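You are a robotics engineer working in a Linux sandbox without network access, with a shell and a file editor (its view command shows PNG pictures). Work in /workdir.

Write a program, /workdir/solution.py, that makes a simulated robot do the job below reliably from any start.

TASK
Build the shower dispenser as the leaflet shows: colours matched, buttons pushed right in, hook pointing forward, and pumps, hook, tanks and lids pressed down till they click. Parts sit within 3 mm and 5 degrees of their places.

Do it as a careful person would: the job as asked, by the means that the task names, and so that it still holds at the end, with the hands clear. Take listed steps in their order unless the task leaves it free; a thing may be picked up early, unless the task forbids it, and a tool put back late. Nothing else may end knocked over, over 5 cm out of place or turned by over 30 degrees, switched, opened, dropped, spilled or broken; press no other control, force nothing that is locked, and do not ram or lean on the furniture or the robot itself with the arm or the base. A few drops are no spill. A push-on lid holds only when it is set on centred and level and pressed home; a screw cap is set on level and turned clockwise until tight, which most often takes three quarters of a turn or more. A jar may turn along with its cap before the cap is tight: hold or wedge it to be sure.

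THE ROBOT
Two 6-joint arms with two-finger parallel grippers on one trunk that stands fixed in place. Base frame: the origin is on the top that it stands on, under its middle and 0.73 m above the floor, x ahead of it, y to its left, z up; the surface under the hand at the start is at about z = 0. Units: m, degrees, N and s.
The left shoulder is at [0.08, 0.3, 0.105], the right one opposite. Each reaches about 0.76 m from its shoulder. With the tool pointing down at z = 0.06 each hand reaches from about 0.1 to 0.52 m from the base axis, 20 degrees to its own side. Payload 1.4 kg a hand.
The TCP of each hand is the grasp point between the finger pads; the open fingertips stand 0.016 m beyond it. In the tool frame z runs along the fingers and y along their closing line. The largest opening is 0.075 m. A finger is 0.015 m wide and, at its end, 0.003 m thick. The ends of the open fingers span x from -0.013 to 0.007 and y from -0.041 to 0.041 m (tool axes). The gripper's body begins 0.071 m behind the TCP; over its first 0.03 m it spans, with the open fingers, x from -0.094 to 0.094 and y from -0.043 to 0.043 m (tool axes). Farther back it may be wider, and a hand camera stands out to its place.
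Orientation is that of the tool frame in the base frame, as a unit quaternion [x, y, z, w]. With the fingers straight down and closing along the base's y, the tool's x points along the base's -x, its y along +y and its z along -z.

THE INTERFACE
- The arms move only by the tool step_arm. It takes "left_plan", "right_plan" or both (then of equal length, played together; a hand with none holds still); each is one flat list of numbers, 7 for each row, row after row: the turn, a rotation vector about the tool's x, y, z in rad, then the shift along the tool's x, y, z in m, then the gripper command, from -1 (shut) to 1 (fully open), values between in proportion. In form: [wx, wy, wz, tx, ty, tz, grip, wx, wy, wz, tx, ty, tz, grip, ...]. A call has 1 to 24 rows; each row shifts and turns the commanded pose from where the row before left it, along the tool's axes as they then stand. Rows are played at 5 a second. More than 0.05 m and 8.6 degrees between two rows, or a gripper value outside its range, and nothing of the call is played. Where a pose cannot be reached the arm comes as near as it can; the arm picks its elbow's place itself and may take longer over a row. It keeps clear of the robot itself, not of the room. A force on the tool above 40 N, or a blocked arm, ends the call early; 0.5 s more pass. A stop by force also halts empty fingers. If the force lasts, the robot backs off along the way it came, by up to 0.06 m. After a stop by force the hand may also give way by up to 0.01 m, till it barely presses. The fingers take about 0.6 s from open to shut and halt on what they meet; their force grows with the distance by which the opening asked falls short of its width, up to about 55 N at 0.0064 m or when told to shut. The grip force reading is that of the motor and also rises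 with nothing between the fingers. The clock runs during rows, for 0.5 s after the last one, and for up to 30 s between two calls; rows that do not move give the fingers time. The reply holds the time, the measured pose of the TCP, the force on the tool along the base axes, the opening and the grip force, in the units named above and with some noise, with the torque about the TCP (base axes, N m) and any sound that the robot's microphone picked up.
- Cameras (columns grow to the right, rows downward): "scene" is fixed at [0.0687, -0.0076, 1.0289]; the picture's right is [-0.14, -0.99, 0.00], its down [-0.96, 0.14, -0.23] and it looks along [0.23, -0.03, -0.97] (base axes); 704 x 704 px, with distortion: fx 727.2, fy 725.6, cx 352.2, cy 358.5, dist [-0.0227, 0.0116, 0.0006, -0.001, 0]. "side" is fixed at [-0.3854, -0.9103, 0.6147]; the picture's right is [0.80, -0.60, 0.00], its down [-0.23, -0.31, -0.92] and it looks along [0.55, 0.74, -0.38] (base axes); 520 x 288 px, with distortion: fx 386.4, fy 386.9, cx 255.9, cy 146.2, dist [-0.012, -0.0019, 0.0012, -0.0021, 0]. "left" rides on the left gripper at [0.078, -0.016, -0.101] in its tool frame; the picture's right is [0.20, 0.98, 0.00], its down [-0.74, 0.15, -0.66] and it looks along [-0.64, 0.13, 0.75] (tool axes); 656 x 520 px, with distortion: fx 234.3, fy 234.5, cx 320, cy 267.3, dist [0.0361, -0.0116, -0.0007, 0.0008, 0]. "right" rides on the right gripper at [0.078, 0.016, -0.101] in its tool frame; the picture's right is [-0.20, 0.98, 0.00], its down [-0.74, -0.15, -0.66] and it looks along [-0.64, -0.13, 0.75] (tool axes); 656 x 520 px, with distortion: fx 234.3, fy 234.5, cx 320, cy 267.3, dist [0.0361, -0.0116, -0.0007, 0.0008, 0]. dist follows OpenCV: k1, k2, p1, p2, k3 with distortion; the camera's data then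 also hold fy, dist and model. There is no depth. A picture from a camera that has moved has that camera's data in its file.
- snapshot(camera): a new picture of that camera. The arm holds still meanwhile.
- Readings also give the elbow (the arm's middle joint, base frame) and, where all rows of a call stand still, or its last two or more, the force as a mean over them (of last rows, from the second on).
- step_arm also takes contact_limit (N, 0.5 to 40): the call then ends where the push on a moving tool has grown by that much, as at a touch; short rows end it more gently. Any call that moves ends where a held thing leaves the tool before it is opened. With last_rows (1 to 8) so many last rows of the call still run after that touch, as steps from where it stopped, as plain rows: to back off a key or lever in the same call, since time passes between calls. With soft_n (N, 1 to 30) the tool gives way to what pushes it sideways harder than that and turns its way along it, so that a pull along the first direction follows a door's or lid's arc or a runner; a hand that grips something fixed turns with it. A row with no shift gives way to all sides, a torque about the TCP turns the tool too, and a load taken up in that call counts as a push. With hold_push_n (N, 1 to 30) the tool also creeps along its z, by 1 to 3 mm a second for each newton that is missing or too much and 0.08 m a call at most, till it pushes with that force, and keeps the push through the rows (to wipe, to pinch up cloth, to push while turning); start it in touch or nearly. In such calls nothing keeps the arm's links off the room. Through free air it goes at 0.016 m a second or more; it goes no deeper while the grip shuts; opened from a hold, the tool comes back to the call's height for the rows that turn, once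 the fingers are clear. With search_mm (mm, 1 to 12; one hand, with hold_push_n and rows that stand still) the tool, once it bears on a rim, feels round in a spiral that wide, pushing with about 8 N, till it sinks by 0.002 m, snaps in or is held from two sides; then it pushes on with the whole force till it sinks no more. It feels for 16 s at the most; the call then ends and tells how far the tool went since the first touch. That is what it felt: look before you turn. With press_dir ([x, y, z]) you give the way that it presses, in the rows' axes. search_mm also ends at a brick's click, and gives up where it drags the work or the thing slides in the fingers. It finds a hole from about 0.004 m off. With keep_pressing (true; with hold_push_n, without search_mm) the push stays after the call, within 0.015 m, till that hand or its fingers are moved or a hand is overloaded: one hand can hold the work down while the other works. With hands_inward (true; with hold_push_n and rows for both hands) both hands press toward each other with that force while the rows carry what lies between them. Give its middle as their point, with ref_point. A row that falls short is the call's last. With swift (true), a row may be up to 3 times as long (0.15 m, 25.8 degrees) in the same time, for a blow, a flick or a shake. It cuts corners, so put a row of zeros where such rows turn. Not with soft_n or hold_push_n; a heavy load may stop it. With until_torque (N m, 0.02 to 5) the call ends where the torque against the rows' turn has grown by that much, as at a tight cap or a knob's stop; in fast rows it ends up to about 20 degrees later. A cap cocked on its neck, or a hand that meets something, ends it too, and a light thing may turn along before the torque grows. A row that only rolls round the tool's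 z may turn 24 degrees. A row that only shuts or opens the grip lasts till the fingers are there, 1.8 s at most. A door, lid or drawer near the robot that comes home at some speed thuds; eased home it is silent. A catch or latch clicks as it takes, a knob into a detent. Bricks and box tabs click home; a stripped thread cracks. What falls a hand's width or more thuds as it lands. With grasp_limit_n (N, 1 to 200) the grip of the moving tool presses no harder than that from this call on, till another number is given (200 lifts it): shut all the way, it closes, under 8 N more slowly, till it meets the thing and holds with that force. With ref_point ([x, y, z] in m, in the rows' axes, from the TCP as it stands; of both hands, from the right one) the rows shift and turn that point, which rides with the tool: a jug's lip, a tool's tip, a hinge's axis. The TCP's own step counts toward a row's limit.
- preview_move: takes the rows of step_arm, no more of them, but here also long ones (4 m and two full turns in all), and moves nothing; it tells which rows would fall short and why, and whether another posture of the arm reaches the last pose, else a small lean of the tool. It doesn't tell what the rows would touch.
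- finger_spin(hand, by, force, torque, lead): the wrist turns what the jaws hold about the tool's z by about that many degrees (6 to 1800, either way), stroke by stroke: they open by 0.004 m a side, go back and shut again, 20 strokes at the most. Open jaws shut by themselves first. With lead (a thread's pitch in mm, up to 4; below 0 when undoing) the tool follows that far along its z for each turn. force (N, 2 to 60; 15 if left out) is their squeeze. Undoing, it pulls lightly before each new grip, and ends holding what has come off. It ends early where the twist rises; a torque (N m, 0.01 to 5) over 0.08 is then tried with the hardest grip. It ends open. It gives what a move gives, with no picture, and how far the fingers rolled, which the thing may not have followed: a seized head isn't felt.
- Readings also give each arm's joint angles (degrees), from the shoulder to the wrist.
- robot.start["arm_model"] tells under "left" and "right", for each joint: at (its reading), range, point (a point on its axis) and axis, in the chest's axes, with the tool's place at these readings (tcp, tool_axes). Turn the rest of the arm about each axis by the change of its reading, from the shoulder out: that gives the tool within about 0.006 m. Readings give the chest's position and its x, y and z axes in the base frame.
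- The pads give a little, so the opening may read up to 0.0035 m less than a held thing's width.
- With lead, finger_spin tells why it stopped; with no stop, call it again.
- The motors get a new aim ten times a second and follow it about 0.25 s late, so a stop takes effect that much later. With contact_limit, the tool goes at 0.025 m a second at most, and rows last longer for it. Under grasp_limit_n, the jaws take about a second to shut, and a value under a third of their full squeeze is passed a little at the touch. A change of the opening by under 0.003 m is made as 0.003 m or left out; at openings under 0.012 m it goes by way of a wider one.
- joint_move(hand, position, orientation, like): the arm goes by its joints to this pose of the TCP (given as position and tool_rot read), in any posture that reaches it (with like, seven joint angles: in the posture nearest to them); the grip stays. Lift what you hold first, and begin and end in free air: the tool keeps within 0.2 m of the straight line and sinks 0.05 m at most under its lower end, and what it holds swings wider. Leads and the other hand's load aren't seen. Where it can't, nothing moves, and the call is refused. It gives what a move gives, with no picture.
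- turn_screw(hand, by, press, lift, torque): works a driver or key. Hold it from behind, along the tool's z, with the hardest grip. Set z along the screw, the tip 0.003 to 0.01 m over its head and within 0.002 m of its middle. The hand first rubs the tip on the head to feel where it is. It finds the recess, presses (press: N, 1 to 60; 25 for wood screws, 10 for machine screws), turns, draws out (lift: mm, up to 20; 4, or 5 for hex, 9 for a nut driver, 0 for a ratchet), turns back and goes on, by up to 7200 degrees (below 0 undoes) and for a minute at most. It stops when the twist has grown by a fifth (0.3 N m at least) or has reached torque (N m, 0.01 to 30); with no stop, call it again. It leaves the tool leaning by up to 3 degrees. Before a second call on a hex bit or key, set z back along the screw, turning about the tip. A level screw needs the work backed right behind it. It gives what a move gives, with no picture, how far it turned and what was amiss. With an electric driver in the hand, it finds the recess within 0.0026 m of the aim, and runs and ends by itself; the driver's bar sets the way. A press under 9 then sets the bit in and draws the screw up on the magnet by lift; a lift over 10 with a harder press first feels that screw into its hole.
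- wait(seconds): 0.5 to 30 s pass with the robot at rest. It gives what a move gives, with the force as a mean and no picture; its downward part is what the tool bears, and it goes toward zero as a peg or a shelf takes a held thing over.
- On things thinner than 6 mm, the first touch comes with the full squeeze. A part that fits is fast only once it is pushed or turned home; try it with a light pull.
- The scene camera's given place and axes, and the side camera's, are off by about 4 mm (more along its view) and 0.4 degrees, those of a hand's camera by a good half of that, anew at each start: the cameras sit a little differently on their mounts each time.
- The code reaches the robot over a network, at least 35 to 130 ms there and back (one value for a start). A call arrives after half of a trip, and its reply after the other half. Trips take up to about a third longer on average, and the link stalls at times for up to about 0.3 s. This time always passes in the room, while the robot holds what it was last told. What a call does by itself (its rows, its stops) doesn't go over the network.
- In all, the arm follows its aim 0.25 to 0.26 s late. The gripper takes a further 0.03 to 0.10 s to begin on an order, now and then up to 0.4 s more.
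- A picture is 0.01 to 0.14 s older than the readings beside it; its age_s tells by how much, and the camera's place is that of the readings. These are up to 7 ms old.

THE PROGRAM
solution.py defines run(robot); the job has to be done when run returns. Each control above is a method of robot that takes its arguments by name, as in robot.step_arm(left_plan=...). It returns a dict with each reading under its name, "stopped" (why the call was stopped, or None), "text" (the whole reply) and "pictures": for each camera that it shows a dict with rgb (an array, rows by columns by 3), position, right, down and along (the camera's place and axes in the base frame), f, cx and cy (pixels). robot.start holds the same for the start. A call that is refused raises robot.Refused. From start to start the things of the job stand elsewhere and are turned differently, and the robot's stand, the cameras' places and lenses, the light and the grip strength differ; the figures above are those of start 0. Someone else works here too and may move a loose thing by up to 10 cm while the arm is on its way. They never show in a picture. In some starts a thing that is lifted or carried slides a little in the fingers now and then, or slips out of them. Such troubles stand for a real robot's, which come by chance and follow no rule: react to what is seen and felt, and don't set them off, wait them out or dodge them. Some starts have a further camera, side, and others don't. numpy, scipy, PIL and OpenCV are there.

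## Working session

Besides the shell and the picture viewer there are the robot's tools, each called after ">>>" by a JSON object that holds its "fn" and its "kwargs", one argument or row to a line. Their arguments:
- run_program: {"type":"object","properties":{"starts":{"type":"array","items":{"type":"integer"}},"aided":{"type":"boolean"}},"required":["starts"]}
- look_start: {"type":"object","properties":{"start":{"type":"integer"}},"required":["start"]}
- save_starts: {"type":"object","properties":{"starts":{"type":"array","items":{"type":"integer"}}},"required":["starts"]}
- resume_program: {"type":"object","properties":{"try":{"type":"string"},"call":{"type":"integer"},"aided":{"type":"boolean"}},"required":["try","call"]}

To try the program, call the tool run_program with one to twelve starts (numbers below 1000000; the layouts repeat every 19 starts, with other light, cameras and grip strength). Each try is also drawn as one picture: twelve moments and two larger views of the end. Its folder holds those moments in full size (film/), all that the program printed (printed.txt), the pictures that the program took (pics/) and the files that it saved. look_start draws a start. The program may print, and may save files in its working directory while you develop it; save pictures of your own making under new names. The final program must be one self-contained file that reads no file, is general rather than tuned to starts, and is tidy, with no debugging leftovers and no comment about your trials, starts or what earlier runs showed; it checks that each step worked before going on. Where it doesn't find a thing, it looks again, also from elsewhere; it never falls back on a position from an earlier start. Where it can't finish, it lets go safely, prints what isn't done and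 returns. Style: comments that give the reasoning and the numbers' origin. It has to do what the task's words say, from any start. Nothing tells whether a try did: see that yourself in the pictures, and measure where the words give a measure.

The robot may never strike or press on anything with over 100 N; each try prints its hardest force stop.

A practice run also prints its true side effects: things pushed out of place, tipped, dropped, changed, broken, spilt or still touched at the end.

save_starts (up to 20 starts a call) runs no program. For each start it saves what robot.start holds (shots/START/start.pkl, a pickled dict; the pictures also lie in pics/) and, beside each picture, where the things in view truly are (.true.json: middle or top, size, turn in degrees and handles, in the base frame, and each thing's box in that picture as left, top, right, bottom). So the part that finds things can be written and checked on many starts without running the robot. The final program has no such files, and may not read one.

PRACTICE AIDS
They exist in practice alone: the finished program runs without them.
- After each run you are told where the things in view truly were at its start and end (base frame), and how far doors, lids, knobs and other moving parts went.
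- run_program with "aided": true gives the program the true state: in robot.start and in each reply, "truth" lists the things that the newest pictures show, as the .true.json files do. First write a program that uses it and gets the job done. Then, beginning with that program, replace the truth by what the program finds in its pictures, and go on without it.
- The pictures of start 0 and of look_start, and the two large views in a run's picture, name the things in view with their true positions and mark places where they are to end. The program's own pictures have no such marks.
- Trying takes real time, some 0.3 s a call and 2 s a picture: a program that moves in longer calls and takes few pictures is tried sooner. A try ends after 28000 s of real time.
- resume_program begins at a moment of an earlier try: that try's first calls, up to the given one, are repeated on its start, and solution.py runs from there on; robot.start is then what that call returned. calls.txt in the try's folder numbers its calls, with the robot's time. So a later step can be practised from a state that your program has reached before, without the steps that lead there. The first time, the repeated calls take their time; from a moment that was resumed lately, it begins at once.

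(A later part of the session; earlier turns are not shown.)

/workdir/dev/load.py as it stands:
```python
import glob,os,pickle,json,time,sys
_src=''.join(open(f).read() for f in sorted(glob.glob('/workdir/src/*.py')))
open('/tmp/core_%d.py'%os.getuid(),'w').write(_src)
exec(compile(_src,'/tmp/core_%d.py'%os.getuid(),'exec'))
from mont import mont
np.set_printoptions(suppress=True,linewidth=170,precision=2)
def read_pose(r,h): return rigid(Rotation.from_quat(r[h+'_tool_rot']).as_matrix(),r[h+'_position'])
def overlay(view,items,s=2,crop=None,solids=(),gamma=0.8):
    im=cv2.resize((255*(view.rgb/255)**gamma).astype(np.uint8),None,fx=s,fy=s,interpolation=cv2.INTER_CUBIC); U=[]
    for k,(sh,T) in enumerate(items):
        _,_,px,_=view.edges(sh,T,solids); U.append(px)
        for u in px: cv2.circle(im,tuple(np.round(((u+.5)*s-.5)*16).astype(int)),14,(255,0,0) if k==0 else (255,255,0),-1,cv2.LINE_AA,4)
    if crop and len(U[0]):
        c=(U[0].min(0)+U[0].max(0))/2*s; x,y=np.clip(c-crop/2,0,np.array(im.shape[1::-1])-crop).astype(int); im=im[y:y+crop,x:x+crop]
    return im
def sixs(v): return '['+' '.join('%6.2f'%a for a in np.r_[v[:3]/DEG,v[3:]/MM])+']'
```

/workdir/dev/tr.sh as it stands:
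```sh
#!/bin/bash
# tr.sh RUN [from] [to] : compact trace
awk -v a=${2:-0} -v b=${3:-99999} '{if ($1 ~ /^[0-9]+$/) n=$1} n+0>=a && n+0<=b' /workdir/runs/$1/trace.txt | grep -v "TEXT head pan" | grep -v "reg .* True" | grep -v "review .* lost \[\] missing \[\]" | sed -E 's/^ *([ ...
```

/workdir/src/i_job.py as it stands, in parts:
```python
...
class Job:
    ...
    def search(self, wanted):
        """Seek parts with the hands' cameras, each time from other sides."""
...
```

```bash
cd /workdir/dev; bash tr.sh 020_start35 384 690 | cut -c1-170
```

```text
385 pick green tank [129 132 39] up[-1 0 -0] cost 0.2 right lean 20 w54 true [127 131 39] tilt 90 yaw 14.0, est-true [1.8 0.6 -0.1]
387 settle x2 1.2 [0.17 0.56 -0.05 1.80 -0.56 2.15]
388 glide [1.56 1.45 4.8] F [-0.3 0.1 2.2]
389 fingers 0.0 -> 53.0 52.9
390 glide [-0.2 -0.83 -4.62] F [1.2 -0.4 -2.7]
391 hand 0.67/112 [0.06 0.06 0.05 -0.27 -0.00 -2.04] gap 53.0
391 true [124 129 89] tilt 92 yaw 38.0, est-true [1.7 0.8 1]
391 place stage [-60 200 39] up[-1 0 0] lean 21
393 hand 0.71/112 [0.06 -0.01 0.03 -0.04 -0.01 0.05] gap 53.0
393 true [-61 195 90] tilt 91 yaw 85.0, est-true [1.3 2 0.2]
394 glide [-0.36 -1 -0.81] F [0.4 0.8 1.4]
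395 glide [-0.57 -0.62 1.56] F [0 -0.3 1.4]
396 fingers 61.0 -> 61.0 0.1
397 glide [1.25 -0.75 -5.24] F [0 0.7 -2.7]
397 ADVANCE ['blue tank', 'pink tank', 'green tank']
400 pick blue tank [131 -241 39] up[-1 0 0] cost 1.2 right lean 40 w54 true [132 -241 39] tilt 90 yaw 1.0, est-true [-1.2 -0 -0.4]
400 pick pink tank [39 238 39] up[-1 -0 -0] cost 3.6 left lean 40 w54 true [38 239 39] tilt 90 yaw -76.0, est-true [0.5 -1.4 0.3]
400 pick green tank [-60 200 39] up[-1 0 0] cost 3.5 left lean 40 w54 true [-62 197 39] tilt 90 yaw 3.0, est-true [2 3 0]
400 pick blue tank [131 -241 39] up[-1 0 0] cost 1.2 right lean 40 w54 true [132 -241 39] tilt 90 yaw 1.0, est-true [-1.2 -0 -0.4]
402 pick blue tank [133 -241 39] up[-1 -0 -0.01] cost 0.3 right lean 40 w54 true [132 -241 39] tilt 90 yaw 1.0, est-true [1.3 0.2 -0.5]
404 settle x2 1.1 [-0.09 0.26 -0.24 0.34 1.05 0.02]
405 glide [1.4 0.24 1.33] F [-0.3 0.2 1.9]
406 fingers 0.0 -> 53.2 53.1
407 glide [-0.77 0.98 -6.65] F [0 0.6 -3]
408 hand 0.34/53 [0.00 0.00 0.00 -0.00 -0.00 0.00] gap 53.2
408 true [130 -239 91] tilt 89 yaw -20.0, est-true [0.9 -0 -0.5]
408 place SEAT16 [8 77 110] up[0 0 1] lean 50
411 hand 0.73/53 [-0.02 0.48 0.24 -0.06 0.03 -0.13] gap 53.2
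411 true [-59 74 132] tilt 1 yaw -90.0, est-true [0.1 -0.6 -0.3]
412 glide [2.41 -2.65 -3.37] F [-2.8 2 -3.1]
414 settle x2 1.1 [0.00 -0.12 0.17 -1.06 0.46 -0.20]
415 hand 0.72/53 [0.01 2.04 0.03 0.08 0.00 0.19] gap 53.2
415 true [7 76 128] tilt 1 yaw -90.0, est-true [0.5 1.5 0.4]
415 gate [2.06 0.29 -0.20 -0.00 0.50 -0.06]
416 glide [0.56 1.83 1.33] F [-0.6 -1.3 1.4]
418 hand 0.83/42 [-0.12 -0.11 0.11 0.00 0.03 -0.02] gap 53.2
418 true [8 78 111] tilt 1 yaw -89.0, est-true [0.4 0.8 0]
418 sink True [0.93 1.82 1.53]
419 fingers 61.0 -> 61.2 0.1
420 glide [2.77 -0.79 -4.41] F [0.2 1.4 -3.2]
420 ADVANCE ['blue tank', 'pink tank', 'green tank']
420 push blue tank right cost 1.3 lean 20
423 measure 2.3 0.48/136 [-0.21 0.04 0.07 0.59 -0.37 2.28] true [8 77 111] tilt 0 yaw -90.0, est-true [0.1 -0.4 0.8]
426 settle x3 1.4 [-0.18 0.19 -0.09 -0.47 0.72 2.21]
427 glide [-1.13 0.92 2.23] F [3.1 2 3]
428 fingers 0.0 -> 53.0 52.8
429 glide [-1.12 0.42 3.81] F [2.1 2.8 3.4]
430 bear 10 [-1.14 -0.55 2.22] F [0.1 0.4 6.7] lag 2.3
431 bear 18 [-2.22 -0.79 0.62] F [0.5 1 16.4] lag 3.5
432 bear 25 [-4.51 -1.77 -3.74] F [-0.7 -0.2 21.8] lag 4.8
433 TEXT heard: snap
433 bear 31 [-5.44 -1.87 -5.54] F [1.5 2.6 31.7] lag 6.6
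435 fingers 61.0 -> 61.0 0.0
436 glide [2.04 -0.05 -1.22] F [-2.5 -3 -3.2]
436 HOME blue tank true [8 77 110] tilt 0 yaw -90.0, est-true [-0.5 0 -0.5]
436 ADVANCE ['pink tank', 'green tank']
439 pick pink tank [39 238 39] up[-1 -0 -0] cost 3.6 left lean 40 w54 true [38 239 39] tilt 90 yaw -81.0, est-true [0.5 -1.4 0.3]
439 pick green tank [-60 200 39] up[-1 0 0] cost 3.5 left lean 40 w54 true [-62 197 39] tilt 90 yaw 130.0, est-true [2 3 0]
439 pick green tank [-60 200 39] up[-1 0 0] cost 3.5 left lean 40 w54 true [-62 197 39] tilt 90 yaw 130.0, est-true [2 3 0]
442 pick green tank [-62 199 37] up[-1 -0 0] cost 2.9 left lean 40 w54 true [-62 197 39] tilt 90 yaw 130.0, est-true [-0.2 2 -1.7]
445 settle x3 0.7 [-0.05 0.10 0.01 -0.56 0.12 -1.74]
446 glide [-0.24 -0.19 0.9] F [-0.6 0.1 2.1]
447 fingers 0.0 -> 53.2 53.0
448 glide [-1.09 1.06 -3.45] F [0.3 1 -2.7]
449 hand 0.75/61 [0.25 2.53 -0.04 -0.20 0.13 0.33] gap 53.2
449 true [-63 198 95] tilt 90 yaw -48.0, est-true [-0.6 2.7 -2.6]
449 place stage [-70 190 59] up[0 0 1] lean 48
452 hand 0.71/61 [0.02 -0.30 0.03 0.02 -0.02 -0.31] gap 53.2
452 true [-71 189 123] tilt 3 yaw -180.0, est-true [0.5 0.2 0.3]
453 glide [3.48 0.18 0.64] F [-0.9 -0.6 1.6]
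454 glide [3.45 -0.32 2.96] F [0 0.6 2]
455 fingers 61.0 -> 61.2 0.1
456 glide [3.03 -0.88 -1.92] F [-0.9 -0.7 -2.4]
456 pick green tank [-70 190 59] up[0 0 1] cost 0.7 right lean 20 w54 true [-67 189 60] tilt 0 yaw -180.0, est-true [-3 1 -0.5]
461 pick green tank [-67 190 59] up[-0 0 1] cost 0.1 right lean 20 w54 true [-67 189 60] tilt 0 yaw -180.0, est-true [0.3 1.2 -0.6]
462 settle x1 1.1 [-0.31 -0.29 -0.10 -0.50 -1.10 -1.14]
463 glide [-2.73 0.14 -1.42] F [0.9 -0.6 1.7]
464 fingers 0.0 -> 53.5 52.7
465 glide [-2.32 0.01 -2.51] F [-3.3 -5.4 -4.4]
466 hand 0.70/130 [1.45 0.22 -0.35 -0.73 -0.24 -0.80] gap 53.5
466 true [-69 189 107] tilt 1 yaw -180.0, est-true [0.4 1.3 0.4]
466 place SEAT16 [8 -51 110] up[0 0 1] lean 20
469 hand 0.64/128 [0.05 0.04 0.05 0.16 0.15 -0.36] gap 53.5
469 true [-59 -51 139] tilt 1 yaw 90.0, est-true [1.4 0 0.1]
470 glide [-0.98 -3.36 -3.11] F [-3.3 0.6 -3.3]
472 settle x2 0.7 [0.00 -0.20 0.01 -0.44 -0.16 -0.20]
473 hand 0.61/128 [0.47 -0.12 0.25 -0.12 -0.11 0.20] gap 53.5
473 true [7 -52 128] tilt 1 yaw 90.0, est-true [0.9 -0 0.7]
473 gate [-0.43 -0.32 -0.55 0.38 -1.03 0.22]
474 glide [0.5 0.14 1.72] F [3.6 1.6 3.7]
476 hand 0.66/128 [-0.09 -0.06 0.10 0.02 -0.03 -0.01] gap 53.5
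476 true [7 -52 111] tilt 1 yaw 90.0, est-true [1.2 0.2 0.4]
476 sink True [0.71 -0.83 1.88]
477 fingers 61.0 -> 61.5 0.1
478 glide [3.76 -0.41 -0.36] F [-3.4 -0.2 -3.8]
478 ADVANCE ['pink tank', 'green tank']
478 push green tank right cost 1.2 lean 10
480 measure 2.1 0.50/130 [-0.23 -0.12 0.07 0.34 -0.28 2.12] true [8 -51 111] tilt 0 yaw 90.0, est-true [-0.2 -0.3 0.6]
482 settle x2 0.5 [0.16 0.20 0.08 0.36 -0.27 0.71]
483 glide [-0.09 -1.25 -0.05] F [3.7 1.8 2]
484 fingers 0.0 -> 53.2 53.0
485 glide [-0.19 -0.75 2.47] F [2.6 1.1 2.8]
486 bear 10 [-0.99 -0.14 0.37] F [-0.5 0.3 7.4] lag 2.2
487 bear 18 [-1.33 -0.14 -1.23] F [1.3 -0.3 17.8] lag 3.5
488 TEXT heard: snap
488 bear 25 [-2.09 -0.18 -3.32] F [0.5 1.7 26.7] lag 4.6
490 fingers 61.0 -> 61.2 0.1
491 glide [2.64 -2.66 0.59] F [-4.3 -0.4 -4.1]
491 HOME green tank true [8 -51 110] tilt 0 yaw 90.0, est-true [-0.5 0 -0.5]
491 ADVANCE ['pink tank']
493 pick pink tank [39 237 39] up[-1 0 -0] cost 4.5 left lean 10 w54 true [38 239 39] tilt 90 yaw -78.0, est-true [0.7 -2.3 0]
493 pick pink tank [39 237 39] up[-1 0 -0] cost 4.5 left lean 10 w54 true [38 239 39] tilt 90 yaw -78.0, est-true [0.7 -2.3 0]
496 pick pink tank [38 239 39] up[-1 -0 -0.01] cost 3.9 left lean 10 w54 true [38 239 39] tilt 90 yaw -78.0, est-true [0.5 0.3 -0.2]
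497 settle x1 1.2 [0.30 0.02 0.20 -0.72 -1.00 -0.38]
498 glide [0.24 -1.82 3.16] F [-0.3 0.1 1.9]
499 fingers 0.0 -> 53.2 52.6
500 glide [0.81 -1.58 0.14] F [-4.7 4.4 -4.3]
501 hand 0.74/134 [-0.03 1.23 -0.90 1.42 -0.12 -0.29] gap 53.2
501 true [38 239 95] tilt 90 yaw -38.0, est-true [0.1 0.4 1]
501 place stage [-80 250 39] up[-1 0 0] lean 12
504 hand 0.74/134 [0.11 -0.02 -0.00 0.00 -0.03 -0.05] gap 53.2
504 true [-81 247 92] tilt 88 yaw -103.0, est-true [0.9 2.4 0.1]
505 glide [0.3 -1.47 -0.33] F [-0.8 -0.4 1.3]
506 glide [0.78 -2.44 2.94] F [-0.2 -0.6 2.7]
507 fingers 61.0 -> 61.2 0.1
508 glide [1.32 -1.72 -4.2] F [0.9 -0.1 -2.4]
508 pick pink tank [-80 250 39] up[-1 0 0] cost 1.9 left lean 40 w54 true [-80 247 39] tilt 90 yaw 102.0, est-true [0 3 0]
510 reg left False 0.41/121 x6 [-0.61 0.21 -0.30 -0.20 2.31 1.66]
510 pick pink tank [-85 251 38] up[-1 -0 0] cost 1.3 left lean 40 w54 true [-80 247 39] tilt 90 yaw 102.0, est-true [-4.5 4.2 -0.6]
513 settle x3 0.8 [0.01 -0.09 0.01 -0.31 0.42 1.54]
514 glide [0.36 0.32 0.36] F [1.1 -0.5 3]
515 fingers 0.0 -> 53.2 52.7
516 glide [1.43 0.56 -2.27] F [0.6 -0.5 -2.6]
517 reg left False 0.37/102 x6 [-0.00 0.00 -0.00 -0.00 0.01 0.01]
517 hand 0.73/134 [-0.61 0.42 0.40 -0.46 -0.05 3.87] gap 53.2
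517 true [-79 247 98] tilt 90 yaw 90.0, est-true [-5.6 2.6 -3.9]
517 place SEAT16 [7 13 110] up[0 0 1] lean 51
520 hand 0.66/133 [-0.14 0.04 -0.22 -0.02 0.15 0.01] gap 53.2
520 true [-61 17 132] tilt 1 yaw 90.0, est-true [0.2 -0.3 -0]
521 glide [0.31 1.45 -0.19] F [-3.6 4.4 -3.3]
524 settle x3 1.0 [-0.12 0.23 -0.05 1.78 -0.24 0.62]
525 reg left False 0.33/79 x6 [-0.23 -0.22 0.00 -1.46 0.92 -0.70]
525 hand 0.69/22 [-0.21 -25.75 0.11 -6.43 -0.36 -6.59] gap 53.2
525 true [8 14 128] tilt 0 yaw 90.0, est-true [0.2 -14.4 14.5]
527 glide [0.81 -0.27 -1.15] F [-1.9 2.5 -2.3]
528 glide [8.27 -0.96 -7.25] F [4.4 -5.9 3]
529 glide [-0.18 -0.19 -10.47] F [3.9 -4.5 1]
529 TROUBLE the left arm cannot reach along a straight move 
530 reg left False 0.44/386 x6 [-0.10 -0.12 -0.01 -0.73 0.40 -0.30]
530 hand 0.68/133 [0.12 25.82 -0.35 8.63 0.42 3.28] gap 53.2
530 true [-59 15 124] tilt 2 yaw 90.0, est-true [1.5 -1.5 3.4]
530 place stage [0 200 39] up[-1 0 0] lean 39
533 hand 0.75/134 [0.05 0.29 0.20 -0.13 -0.22 0.38] gap 53.2
533 true [7 198 101] tilt 89 yaw -161.0, est-true [1.1 2.9 -1]
534 glide [1.6 -0.71 0.81] F [-0.9 1.5 1.4]
535 glide [1.41 -0.72 2.58] F [0 0.5 2.7]
536 fingers 61.0 -> 61.2 0.1
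537 glide [0.98 -0.94 -4.18] F [0.6 1.5 -2.2]
537 ADVANCE ['pink tank']
540 pick pink tank [0 200 39] up[-1 0 0] cost 1.8 left lean 40 w54 true [1 198 39] tilt 90 yaw 80.0, est-true [-1 2 0]
540 pick pink tank [0 200 39] up[-1 0 0] cost 1.8 left lean 40 w54 true [1 198 39] tilt 90 yaw 80.0, est-true [-1 2 0]
543 pick pink tank [2 201 39] up[-1 -0 -0] cost 1.2 left lean 40 w54 true [1 198 39] tilt 90 yaw 80.0, est-true [0.6 2.8 -0.3]
544 settle x1 0.6 [0.02 0.00 0.12 2.36 0.18 -1.89]
545 glide [-0.54 -1.45 0.84] F [1.6 1.1 2]
546 fingers 0.0 -> 53.0 52.7
547 glide [1.8 -1.38 -6.92] F [-1.8 0.9 -3.6]
548 hand 0.76/132 [0.17 0.60 0.15 0.19 -0.03 1.15] gap 53.0
548 true [3 196 92] tilt 90 yaw -17.0, est-true [0.9 3.7 -0.4]
548 place SEAT16 [7 13 110] up[0 0 1] lean 51
551 hand 0.68/132 [0.09 -0.01 0.02 -0.01 0.07 0.03] gap 53.0
551 true [-64 19 126] tilt 1 yaw 89.0, est-true [0.7 -0.4 -0.3]
552 glide [0.36 0.47 0.5] F [-1.3 0.5 -0.5]
555 settle x3 0.4 [0.02 -0.13 0.01 1.33 0.11 1.40]
556 reg left False 0.46/144 x6 [-0.21 -0.20 -0.01 -1.55 0.69 -0.85]
556 hand 0.69/20 [0.18 -15.19 -0.25 -6.75 -0.13 -7.60] gap 53.0
556 true [8 13 128] tilt 1 yaw 90.0, est-true [0.1 -7.3 12]
561 glide [1.87 -0.97 -8.9] F [7 -9.1 2.9]
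562 glide [9.86 -1.68 -11.51] F [6.1 -5.9 0.8]
563 glide [-1.23 0.72 -8.28] F [3.4 -5.3 1.4]
563 TROUBLE the left arm is held up 
564 reg left False 0.46/362 x6 [-0.10 -0.11 -0.02 -0.77 0.30 -0.39]
564 hand 0.70/132 [-0.25 14.96 0.15 8.61 0.26 5.14] gap 53.0
564 true [-61 16 126] tilt 1 yaw 90.0, est-true [2.3 -1.3 4.1]
564 place stage [0 200 39] up[-1 0 0] lean 40
567 hand 0.77/132 [0.06 0.26 0.11 -0.12 -0.17 0.51] gap 53.0
567 true [7 200 105] tilt 88 yaw -160.0, est-true [0.6 2.8 -1.2]
568 glide [0.66 0.41 0.21] F [0.6 0.6 1.5]
569 glide [0.7 -0.11 1.96] F [2.1 0.7 2.8]
570 fingers 61.0 -> 61.0 0.0
571 glide [-1.82 0.38 -5.84] F [-0.3 0.9 -2.5]
571 ADVANCE ['pink tank']
574 pick pink tank [0 200 39] up[-1 0 0] cost 2.1 left lean 40 w54 true [0 198 39] tilt 90 yaw 89.0, est-true [0 2 0]
574 pick pink tank [0 200 39] up[-1 0 0] cost 2.1 left lean 40 w54 true [0 198 39] tilt 90 yaw 89.0, est-true [0 2 0]
577 pick pink tank [1 201 39] up[-1 -0 -0] cost 1.5 left lean 40 w54 true [0 198 39] tilt 90 yaw 89.0, est-true [1.1 3.3 -0.3]
578 settle x1 0.4 [-0.01 0.00 0.13 1.77 -0.20 -1.53]
579 glide [-0.19 -0.96 0.96] F [-1.2 0.6 1.8]
580 fingers 0.0 -> 53.2 52.8
581 glide [-1.98 0.1 -6.73] F [0.1 0.1 -3.6]
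582 hand 0.75/132 [-0.09 0.85 0.61 -0.43 -0.04 1.44] gap 53.2
582 true [-2 198 92] tilt 90 yaw -13.0, est-true [1.2 3.7 -0.7]
582 place SEAT16 [7 13 110] up[0 0 1] lean 51
585 hand 0.71/132 [-0.10 -0.22 -0.10 0.10 0.14 -0.33] gap 53.2
585 true [-62 20 125] tilt 2 yaw 89.0, est-true [0.6 -0 -0.1]
586 glide [-0.34 5.11 -3.78] F [-5 4.9 -3.7]
588 settle x2 1.5 [-0.09 0.05 -0.15 0.60 1.07 -0.90]
589 reg left False 0.49/137 x6 [-0.22 -0.28 0.02 -1.93 0.69 -1.12]
589 hand 0.54/20 [0.02 -0.63 -0.10 0.83 -0.12 1.13] gap 53.2
589 true [8 14 130] tilt 0 yaw 90.0, est-true [1.2 -1.1 -0.5]
589 gate [-0.85 -0.01 0.38 1.73 -0.13 1.00]
590 glide [0.75 -0.69 3.57] F [0.4 0.3 1.3]
591 bear 4 [-0.87 -0.52 -0.68] F [1.7 -0.1 1.8] lag 3.0
593 hand 0.69/14 [0.05 -35.03 -0.05 -1.01 -0.02 -7.69] gap 53.2
593 true [7 14 111] tilt 0 yaw 90.0, est-true [-0.1 -14.6 13.3]
593 sink False [-0.58 -13.6 14.78]
595 glide [-0.72 1.6 -2.27] F [0.8 -1.6 -1.2]
596 glide [4.07 -0.78 -5.3] F [3.9 -5.2 2.9]
597 glide [-1.9 1.29 -8.33] F [3.2 -4.2 1.9]
597 TROUBLE the left arm cannot reach along a straight move 
598 reg left False 0.41/430 x6 [-0.15 -0.16 -0.17 -0.57 0.84 -0.15]
598 hand 0.70/132 [-0.06 35.64 -0.00 4.43 0.22 4.66] gap 53.2
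598 true [-61 16 126] tilt 1 yaw 90.0, est-true [2.1 -1.2 3.4]
598 place stage [0 200 39] up[-1 0 0] lean 39
601 hand 0.75/132 [0.12 0.38 0.15 -0.14 -0.18 0.51] gap 53.2
601 true [5 200 101] tilt 89 yaw -133.0, est-true [0.5 2.3 -0.4]
602 glide [-2.23 1.62 -1.55] F [-3.8 1 0.5]
603 glide [-0.99 1.11 2.61] F [0.4 0.6 3.1]
604 fingers 61.0 -> 61.2 0.0
605 glide [-2.48 1.1 -4.53] F [-0.7 -0.3 -3.4]
605 ADVANCE ['pink tank']
608 pick pink tank [0 200 39] up[-1 0 0] cost 2.1 left lean 40 w54 true [-2 200 39] tilt 90 yaw 90.0, est-true [2 0 0]
608 pick pink tank [0 200 39] up[-1 0 0] cost 2.1 left lean 40 w54 true [-2 200 39] tilt 90 yaw 90.0, est-true [2 0 0]
611 pick pink tank [-1 203 39] up[-1 -0 -0] cost 1.5 left lean 40 w54 true [-2 200 39] tilt 90 yaw 90.0, est-true [0.8 2.7 -0.3]
612 settle x1 1.0 [-0.28 -0.08 -0.20 1.22 0.90 -1.20]
613 glide [0.75 -0.66 1.55] F [0.2 0.4 1.8]
614 fingers 0.0 -> 53.2 53.2
615 glide [-1.89 0.31 -5.17] F [-0.6 -0.6 -2.7]
616 hand 0.76/132 [-0.01 0.57 0.61 -0.81 -0.02 0.65] gap 53.2
616 true [-4 200 93] tilt 90 yaw -13.0, est-true [0.7 3 -0.5]
616 place SEAT16 [7 13 110] up[0 0 1] lean 50
619 hand 0.67/132 [0.01 -0.20 -0.03 0.05 0.11 -0.27] gap 53.2
619 true [-64 22 121] tilt 2 yaw 90.0, est-true [0.5 -0.8 -0.1]
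620 glide [1.14 5.29 -2.94] F [-4.9 4.5 -3.1]
622 settle x2 0.5 [-0.27 0.11 -0.30 -0.43 0.06 -0.84]
623 hand 0.71/34 [-0.04 -22.72 0.01 -5.73 -0.25 -6.61] gap 53.2
623 true [8 14 131] tilt 1 yaw 90.0, est-true [-0.1 -8.9 13.8]
625 glide [-0.27 0.91 3.08] F [0 0.9 1.4]
626 glide [1.39 1.02 -5.04] F [4.7 -5.1 0.9]
627 glide [-0.22 1.83 -6.32] F [5.6 -9.3 3]
627 TROUBLE the left arm cannot reach along a straight move 
628 reg left False 0.45/404 x6 [-0.13 -0.25 -0.06 -1.41 0.61 0.68]
628 hand 0.71/132 [0.04 22.72 -0.01 7.85 0.23 3.74] gap 53.2
628 true [-59 14 127] tilt 1 yaw 90.0, est-true [1.6 0.2 4.7]
628 place stage [0 200 39] up[-1 0 0] lean 40
631 hand 0.74/132 [0.08 0.29 0.08 -0.11 -0.13 0.41] gap 53.2
631 true [6 199 100] tilt 88 yaw -140.0, est-true [0.7 3.3 -0.8]
632 glide [-2.39 2.97 -3.48] F [-4.2 2.1 0.9]
633 glide [-0.54 1.76 2.37] F [0.2 1.7 3.4]
634 fingers 61.0 -> 61.2 0.2
635 glide [-1.23 1.68 -3.18] F [-0.3 -0.1 -2.7]
635 ADVANCE ['pink tank']
638 pick pink tank [0 200 39] up[-1 0 0] cost 2.1 left lean 40 w54 true [-2 200 39] tilt 90 yaw 95.0, est-true [2 0 0]
638 pick pink tank [0 200 39] up[-1 0 0] cost 2.0 left lean 40 w54 true [-2 200 39] tilt 90 yaw 95.0, est-true [2 0 0]
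638 unblock pink tank -> pink tank
638 pick pink tank [0 200 39] up[-1 0 0] cost 2.1 left lean 40 w54 true [-2 200 39] tilt 90 yaw 95.0, est-true [2 0 0]
641 pick pink tank [-0 203 39] up[-1 -0 -0.01] cost 1.5 left lean 40 w54 true [-2 200 39] tilt 90 yaw 95.0, est-true [1.6 3.2 -0.1]
643 settle x2 1.4 [0.11 -0.02 -0.05 1.59 0.35 0.25]
644 glide [-1.5 -0.13 0.11] F [0.9 -0.8 1.9]
645 fingers 0.0 -> 53.5 53.4
646 glide [-2.11 -0.08 -4.49] F [-0.6 -0.2 -2.9]
647 hand 0.75/132 [1.15 0.54 -0.73 -0.22 -0.01 -0.73] gap 53.5
647 true [-2 200 97] tilt 90 yaw 101.0, est-true [0.5 3.6 -0.9]
647 place SEAT16 [7 13 110] up[0 0 1] lean 50
650 hand 0.68/132 [0.17 -0.28 0.04 0.13 0.11 -0.46] gap 53.5
650 true [-63 20 124] tilt 2 yaw 89.0, est-true [0.1 -0.9 -0.6]
651 glide [-2.35 3.85 -6.45] F [-5.2 4.9 -4.3]
654 settle x3 1.3 [-0.01 0.36 -0.19 0.82 -0.43 -0.07]
655 reg left False 0.44/150 x6 [-0.28 -0.24 0.02 -1.94 0.91 -1.73]
655 hand 0.60/21 [-0.14 -0.82 0.01 0.73 -0.15 1.20] gap 53.5
655 true [7 15 130] tilt 0 yaw 90.0, est-true [1 -2.2 -0.8]
655 gate [-0.71 -0.16 0.41 0.46 -0.16 0.67]
656 glide [0.77 -1.5 2.28] F [1.3 -0.9 0.7]
657 bear 4 [-0.44 -1.04 -0.17] F [-2.3 2 -0.3] lag 2.9
659 reg left False 0.45/154 x6 [-0.04 -0.04 0.00 -0.29 0.14 -0.25]
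659 hand 0.65/14 [0.01 44.88 0.01 -3.79 -0.08 0.39] gap 53.5
659 true [8 13 111] tilt 0 yaw 90.0, est-true [0.3 18.1 11.6]
659 sink False [0.85 18.15 13.06]
660 TEXT heard: pop
660 glide [1.62 7.45 11.51] F [-4 7.8 8.7]
662 TEXT heard: pop
666 glide [-0.65 -5.27 1.06] F [-3.6 5.9 -2.5]
667 glide [0.72 -0.89 -0.59] F [4 -4.9 0.2]
668 glide [-0.58 1.99 -4.56] F [3.4 -6.5 2.5]
668 TROUBLE the left arm is held up 
669 reg left False 0.37/208 x6 [-0.09 -0.10 -0.00 -0.72 0.32 -0.59]
669 hand 0.67/127 [-0.28 -16.46 0.97 3.46 -0.28 -4.04] gap 53.2
669 true [-60 35 136] tilt 29 yaw 91.0, est-true [1.7 -2 3.7]
669 place stage [0 200 39] up[-1 0 0] lean 12
672 hand 0.72/128 [0.08 1.46 -0.11 0.50 0.09 1.44] gap 53.2
672 true [2 195 102] tilt 90 yaw -62.0, est-true [1.2 2 -0.2]
673 glide [0.44 -1.6 41.82] F [0.5 3.3 21.6]
674 glide [-1.04 -1.64 50.1] F [2.8 2.9 27.2]
675 TEXT stopped in row 1 (left hand): the force on the tool passed its limit at 40 N (the readings are from after the stop); the commanded pose is now the measured one
678 glide [0.76 -1.3 -4.01] F [-5 2.8 -2.4]
678 TROUBLE the left arm was stopped (stopped in row 1 (left hand): the force on the tool passed its limit at 40 N (the readings are from after the stop); the commanded p
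678 ADVANCE ['pink tank']
681 pick pink tank [43 201 39] up[-1 0 0] cost 2.4 left lean 40 w54 true [0 194 93] tilt 90 yaw 178.0, est-true [42.7 6.5 -53.9]
681 pick pink tank [43 201 39] up[-1 0 0] cost 2.4 left lean 40 w54 true [0 194 93] tilt 90 yaw 178.0, est-true [42.7 6.5 -53.9]
681 unblock pink tank -> pink tank
681 pick pink tank [43 201 39] up[-1 0 0] cost 2.4 left lean 40 w54 true [0 194 93] tilt 90 yaw 178.0, est-true [42.7 6.5 -53.9]
684 reg left False 0.48/163 x6 [-0.51 0.14 -0.13 -0.93 1.59 2.32]
684 review True lost ['pink tank'] missing []
684 TROUBLE the pink tank is not where it was 
684 ADVANCE ['pink tank']
687 review False lost [] missing ['pink tank']
688 review False lost [] missing ['pink tank']
688 look_at [8 13 162]
690 fingers 75.0 -> 75.0 0.1
```

```bash
cd /workdir/dev; tail -qn1 ../runs/020_start*/trace.txt; bash tr.sh 020_start20 500 540 | cut -c1-170;  bash tr.sh 020_start24 268 310 | cut -c1-250
```

```text
 680 1588.7 END real 2636 cpu 118
 591 1367.9 END real 2235 cpu 98
 621 1441.7 END real 2352 cpu 109
 856 2124.2 END real 3346 cpu 199
500 glide [-0.24 -1.03 -0.9] F [0.3 -0.3 2]
501 fingers 0.0 -> 53.1 57.7
502 glide [0.55 1.07 -3.3] F [0.6 0.1 -2.9]
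503 hand 0.63/133 [0.08 0.51 -0.43 -1.75 -0.07 -0.99] gap 53.1
503 true [0 203 99] tilt 90 yaw -104.0, est-true [-1.7 0 -1.7]
503 place SEAT16 [8 13 110] up[0 0 1] lean 51
506 reg left False 0.49/250 x6 [0.06 -0.01 0.20 -0.76 0.29 -1.16]
506 hand 0.68/133 [0.12 -0.09 0.04 -0.08 0.04 0.23] gap 53.1
506 true [-57 18 134] tilt 0 yaw 90.0, est-true [0.7 -1.6 1.2]
507 glide [0.5 2.47 -5.27] F [-4.9 0.7 -3.1]
510 settle x3 1.3 [-0.04 0.25 -0.38 1.69 1.08 0.44]
511 reg left False 0.42/161 x6 [0.00 -0.00 0.00 -0.01 0.00 -0.01]
511 hand 0.66/22 [-0.33 -19.60 0.09 -7.43 -0.27 -8.33] gap 53.1
511 true [8 16 126] tilt 1 yaw 91.0, est-true [0.3 -10.8 13.6]
516 glide [0.74 0.48 -4.31] F [3.4 -2.1 1.7]
517 glide [0.18 -0.14 -3.67] F [3.9 -1.7 1.1]
518 glide [-0.76 0.23 -3.27] F [3.7 -2.6 1.1]
518 TROUBLE the left arm is held up 
519 reg left False 0.39/383 x6 [0.00 -0.00 0.00 -0.00 0.00 -0.01]
519 hand 0.70/133 [0.31 19.35 -0.11 9.87 0.28 5.11] gap 53.1
519 true [-60 15 133] tilt 0 yaw 90.0, est-true [1.3 -1.4 1.3]
519 place stage [90 190 39] up[-1 0 0] lean 40
522 hand 0.55/138 [-0.14 -6.01 0.31 -1.25 0.13 2.87] gap 53.1
522 true [92 188 97] tilt 80 yaw -95.0, est-true [0.5 2.7 -0.4]
522 place stage [0 200 59] up[0 0 1] lean 44
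525 reg left False 0.35/315 x6 [-0.36 0.24 0.39 2.37 0.15 1.45]
525 hand 0.69/139 [0.19 -3.55 0.06 0.86 0.03 0.72] gap 53.1
525 true [-3 198 103] tilt 4 yaw 179.0, est-true [2.3 2 -0.5]
526 glide [-0.58 0.99 -1.74] F [-0.2 -1.7 0.9]
527 glide [0.98 -0.31 1.6] F [0.3 -1.5 3.6]
528 fingers 61.0 -> 61.2 0.0
529 glide [-0.81 0.89 -0.77] F [-2.6 2.9 -3.6]
529 ADVANCE ['pink tank']
532 pick pink tank [0 200 59] up[0 0 1] cost 2.3 left lean 50 w54 true [0 199 60] tilt 0 yaw -180.0, est-true [0 1 -0.5]
532 pick pink tank [0 200 59] up[0 0 1] cost 2.3 left lean 50 w54 true [0 199 60] tilt 0 yaw -180.0, est-true [0 1 -0.5]
535 reg left False 0.15/208 x6 [-0.00 0.00 0.00 0.01 0.00 0.01]
535 pick pink tank [2 201 60] up[-0.01 0 1] cost 1.7 left lean 49 w54 true [0 199 60] tilt 0 yaw -180.0, est-true [2 2.2 -0.2]
536 settle x1 0.8 [0.03 0.15 -0.06 0.59 -0.62 -0.06]
537 glide [0.52 -1.16 0.19] F [0.7 0.3 1.4]
538 fingers 0.0 -> 53.1 57.0
539 glide [-0.92 0.6 -1.97] F [0.8 0.6 -3]
540 reg left False 0.46/223 x6 [-0.00 0.00 0.00 0.00 0.00 0.00]
540 hand 0.68/132 [-0.01 0.60 0.43 -1.75 0.14 -0.68] gap 53.1
540 true [-2 200 108] tilt 1 yaw -180.0, est-true [2.6 2.2 0.6]
540 place SEAT16 [8 13 110] up[0 0 1] lean 51
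268 hand 0.64/44 [-0.07 2.12 -0.08 0.11 0.03 0.05] gap 35.0
268 true [-78 -47 59] tilt 2 yaw -90.0, est-true [-0.1 0.7 0.2]
269 glide [-1.94 0.59 -1.32] F [1.3 -3.8 0.3]
274 settle x5 0.4 [0.01 0.18 0.08 0.54 0.17 -0.02]
275 hand 0.76/44 [0.07 -1.77 0.07 0.23 -0.21 -0.63] gap 35.0
275 true [-62 -52 37] tilt 4 yaw -90.0, est-true [-0.9 1.3 1]
275 gate [0.14 -1.55 -0.14 -0.37 0.28 0.01]
276 glide [-3.82 1.16 0.04] F [-2.4 5.7 -2.6]
277 bear 4 [0.85 1.38 0.56] F [-3 4.3 -2.9] lag 3.7
279 hand 0.66/29 [0.05 0.17 0.02 -0.26 -0.07 0.37] gap 35.0
279 true [-40 -51 37] tilt 3 yaw -90.0, est-true [0.4 0.9 0.5]
279 sink True [0.87 0.86 -0.5]
280 fingers 43.0 -> 43.0 0.0
281 glide [-2.06 0.91 -6.04] F [2.3 -6.6 0.6]
281 ADVANCE ['green button']
281 push green button left cost 0.9 lean 50
283 TEXT left hand out of reach, approached as far as the arm can: row 7 (row 7: the arm would meet the robot's body; short by 0.007 m and 0.0 degrees)
284 TROUBLE the left arm was stopped (out of reach) 
284 ADVANCE ['green button']
284 push green button left cost 0.9 lean 55
287 reg left False 0.41/254 x6 [0.25 -0.32 -0.26 -1.45 -1.06 -2.39]
287 TROUBLE the green button is not in its seat 
287 ADVANCE ['green button']
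291 review False lost [] missing ['green button']
292 review False lost [] missing ['green button']
292 look_at [-59 -51 38]
296 fingers 75.0 -> 74.7 0.1
297 ADVANCE ['green button']
297 push green button right cost 1.0 lean 55
300 reg right False 0.44/229 x6 [0.18 0.16 0.19 -0.62 -0.75 1.10]
300 measure 1.7 0.56/16 [-0.59 -0.34 -0.32 -1.73 0.30 -0.11] true [-39 -51 37] tilt 0 yaw -90.0, est-true [-0.7 0.3 0.9]
301 settle x1 0.5 [-0.12 0.07 -0.29 0.26 -0.31 -0.89]
302 glide [-0.58 0.34 0.28] F [-1.1 -1.3 0.9]
303 bear 4 [0.31 -0.04 0.85] F [-1.9 -0.1 0.9] lag 1.6
304 bear 6 [0.97 -1.04 0.63] F [-4.7 0.9 2.1] lag 2.4
306 glide [-1.31 -0.56 -0.98] F [2.9 -2.2 -2.7]
306 ADVANCE ['green button']
306 push green button right cost 1.0 lean 55
308 reg right False 0.43/231 x6 [0.00 0.00 0.00 -0.00 -0.00 0.00]
308 measure 0.4 0.52/16 [-0.02 -0.86 -0.04 -0.35 -0.02 -0.40] true [-37 -51 37] tilt 0 yaw -90.0, est-true [-1.4 -0 0.6]
308 HOME green button true [-37 -51 37] tilt 0 yaw -90.0, est-true [-1 0 1]
308 ADVANCE ['hook']
```

```bash
cd /workdir/dev; python3 - <<'E'
import re,glob,collections
# in-hand counts/scores by kind, glide misses
for d in sorted(glob.glob('../runs/020_start*')):
    kind=None; st=collections.defaultdict(list); gl=[]
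    for l in open(d+'/trace.txt'):
        m=re.search(r"ADVANCE \['(?:\w+ )?(\w+)'",l)
        if m: kind=m.group(1)
        m=re.search(r"hand (\d\.\d+)/(\d+)",l)
        if m: st[kind].append((float(m.group(1)),int(m.group(2))))
        m=re.search(r"^ *(\d+).* glide \[(.*?)\]",l)
        if m:
            v=[float(x) for x in m.group(2).split()]; n=sum(x*x for x in v)**.5
            if n>8: gl.append((int(m.group(1)),round(n)))
    print(d)
    for k,v in st.items():
        import numpy as np; v=np.array(v); print('  ',k,len(v),'score',np.percentile(v[:,0],[0,10,50]).round(2),'count',np.percentile(v[:,1],[0,10,50]))
    print('  ',gl)
E
```

```text
../runs/020_start20
   pump 21 score [0.68 0.71 0.75] count [40. 41. 65.]
   button 14 score [0.64 0.7  0.78] count [28.  29.6 43. ]
   hook 4 score [0.41 0.43 0.48] count [21.  29.7 50.5]
   tank 25 score [0.38 0.62 0.68] count [ 15.   61.2 132. ]
   lid 12 score [0.67 0.79 0.88] count [36. 44. 44.]
   [(268, 15), (391, 9), (551, 13)]
../runs/020_start24
   pump 17 score [0.67 0.71 0.77] count [43.  51.4 67. ]
   button 12 score [0.64 0.67 0.82] count [27.  29.  40.5]
   hook 6 score [0.44 0.45 0.52] count [21. 29. 44.]
   tank 14 score [0.56 0.59 0.69] count [ 20.   44.4 124.5]
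   lid 12 score [0.5  0.76 0.84] count [34.  45.1 48.5]
   [(443, 12)]
../runs/020_start31
   pump 19 score [0.64 0.66 0.76] count [27.  37.4 63. ]
   button 14 score [0.65 0.7  0.79] count [26. 28. 40.]
   hook 6 score [0.37 0.4  0.46] count [22.  29.5 44.5]
   tank 15 score [0.11 0.25 0.52] count [16.  24.2 63. ]
   lid 15 score [0.62 0.73 0.76] count [34. 35. 50.]
   [(475, 9), (551, 8)]
../runs/020_start35
   pump 16 score [0.68 0.72 0.81] count [44. 52. 64.]
   button 14 score [0.45 0.52 0.77] count [16. 27. 41.]
   hook 9 score [0.36 0.38 0.5 ] count [18.  24.4 27. ]
   tank 39 score [0.34 0.63 0.71] count [ 14.   20.8 132. ]
   [(112, 10), (528, 11), (529, 10), (561, 9), (562, 15), (563, 8), (597, 9), (660, 14), (673, 42), (674, 50)]
```

```bash
cd /workdir/dev; python3 looks.py ../runs/020_start24 287 300 308 2>&1 | cut -c1-150; cp ../v/a.png ../v/b.png; python3 looks.py ../runs/020_start20 218 238 248 276 2>&1 | cut -c1-150; cat t54.py
```

```text
 287    0.0   reg left False 0.40/203 x6 [ 0.25 -0.32 -0.26 -1.45 -1.06 -2.39] 0.4s
 300    0.0   reg right True 0.52/180 x7 [ 0.30  0.09  0.16 -1.01 -1.54  1.03] 0.4s
 308    0.0   reg right False 0.46/197 x6 [ 0.00  0.00  0.00 -0.00 -0.00  0.00] 0.3s
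 218    0.0   reg left False 0.38/111 x6 [ 0.22 -0.18 -0.10 -0.65 -1.14 -1.30] 0.2s
 238    0.0   reg left False 0.39/116 x6 [ 0.00 -0.00 -0.00 -0.00 -0.00 -0.00] 0.2s
 248    0.0   reg left False 0.46/111 x6 [ 0.00 -0.00 -0.00 -0.00 -0.00 -0.00] 0.2s
 276    0.0   reg right False 0.44/173 x6 [ 0.08 -0.20  0.28 -1.16 -0.18 -0.11] 0.3s
"""hit rates of the edge groups used for registration"""
from looks import *
import glob,collections
from load import _tr,_job
def hits(v,sh,P,solids):
    i,pt,px,n=v.edges(sh,P,solids)
    if not len(i): return i,np.zeros(0),np.zeros(0)
    co=np.hypot(0.95,0.35*MM*v.scale(pt)); off,st=v.search(sh.look[i],px,n,2*np.median(co)**2)
    return i,st*np.exp(-0.5*(off/co/0.8)**2),off
load.T=lambda *a:None
H=collections.defaultdict(list); OFF=collections.defaultdict(list); rows=[]
for d in sys.argv[1:]:
    R=rec.Replay(d); ns=sorted(int(f.split('_')[-1][:-4])+1 for f in glob.glob(d+'/st/look_*'))
    for n in ns[::2]:
        R.n=n-1; _tr[:]=[None,R]; job=load_state(R,f'{d}/st/look_{n-1}.pkl'); arm=job.looker; b=job.bench
        if not any(p.home for p in b.parts) or (d[-2:]=='35' and n>655): continue
        v=View(job.picture(arm.hand),arm.mount); tool=arm.tool(); job.hold_view(arm,v,tool)
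        sol=[o for p in b.others() for o in placed(p.shape,p.pose)]
        f=fit([v],BODY,b.body,spread(0.7,3),tool,sol)
        rows.append((d[-2:],n,f.score,f.count))
        if f.count<60 or f.score<0.45: continue
        v.pose=b.body@inverse(f.pose)@v.pose
        i,h,o=hits(v,BODY,b.body,sol); stage=sum(p.home for p in b.parts); stage='p' if stage<4 else 'b' if stage<8 else 't'
        for lk in set(BODY.look[i]): H['body',LOOKS[lk] if lk>2 else 'colour',stage]+=list(h[BODY.look[i]==lk])
        for p in b.parts:
            if p.home:
                i,h,o=hits(v,p.shape,p.pose,b.solids(p))
                for lk in set(p.shape.look[i]): H[p.kind.name,LOOKS[lk] if lk>2 else 'colour','']+=list(h[p.shape.look[i]==lk])
                if len(i)>25:
                    g=fit([v],p.shape,p.pose,spread(1,1.5),solids=b.solids(p))
                    if g.score>0.5: OFF[p.kind.name].append(untwist(inverse(p.pose)@g.pose))
    del R
for k in sorted(H): print(k,len(H[k]),'%.2f'%np.mean(H[k]))
for k,v in OFF.items(): print(k,len(v),sixs(np.median(v,0)),sixs(np.std(v,0)))
s=np.array([r[2] for r in rows]); print(np.percentile(s,[0,5,10,25,50])); print([(r[0],r[1],round(r[2],2),r[3]) for r in rows if r[2]<0.5])
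```

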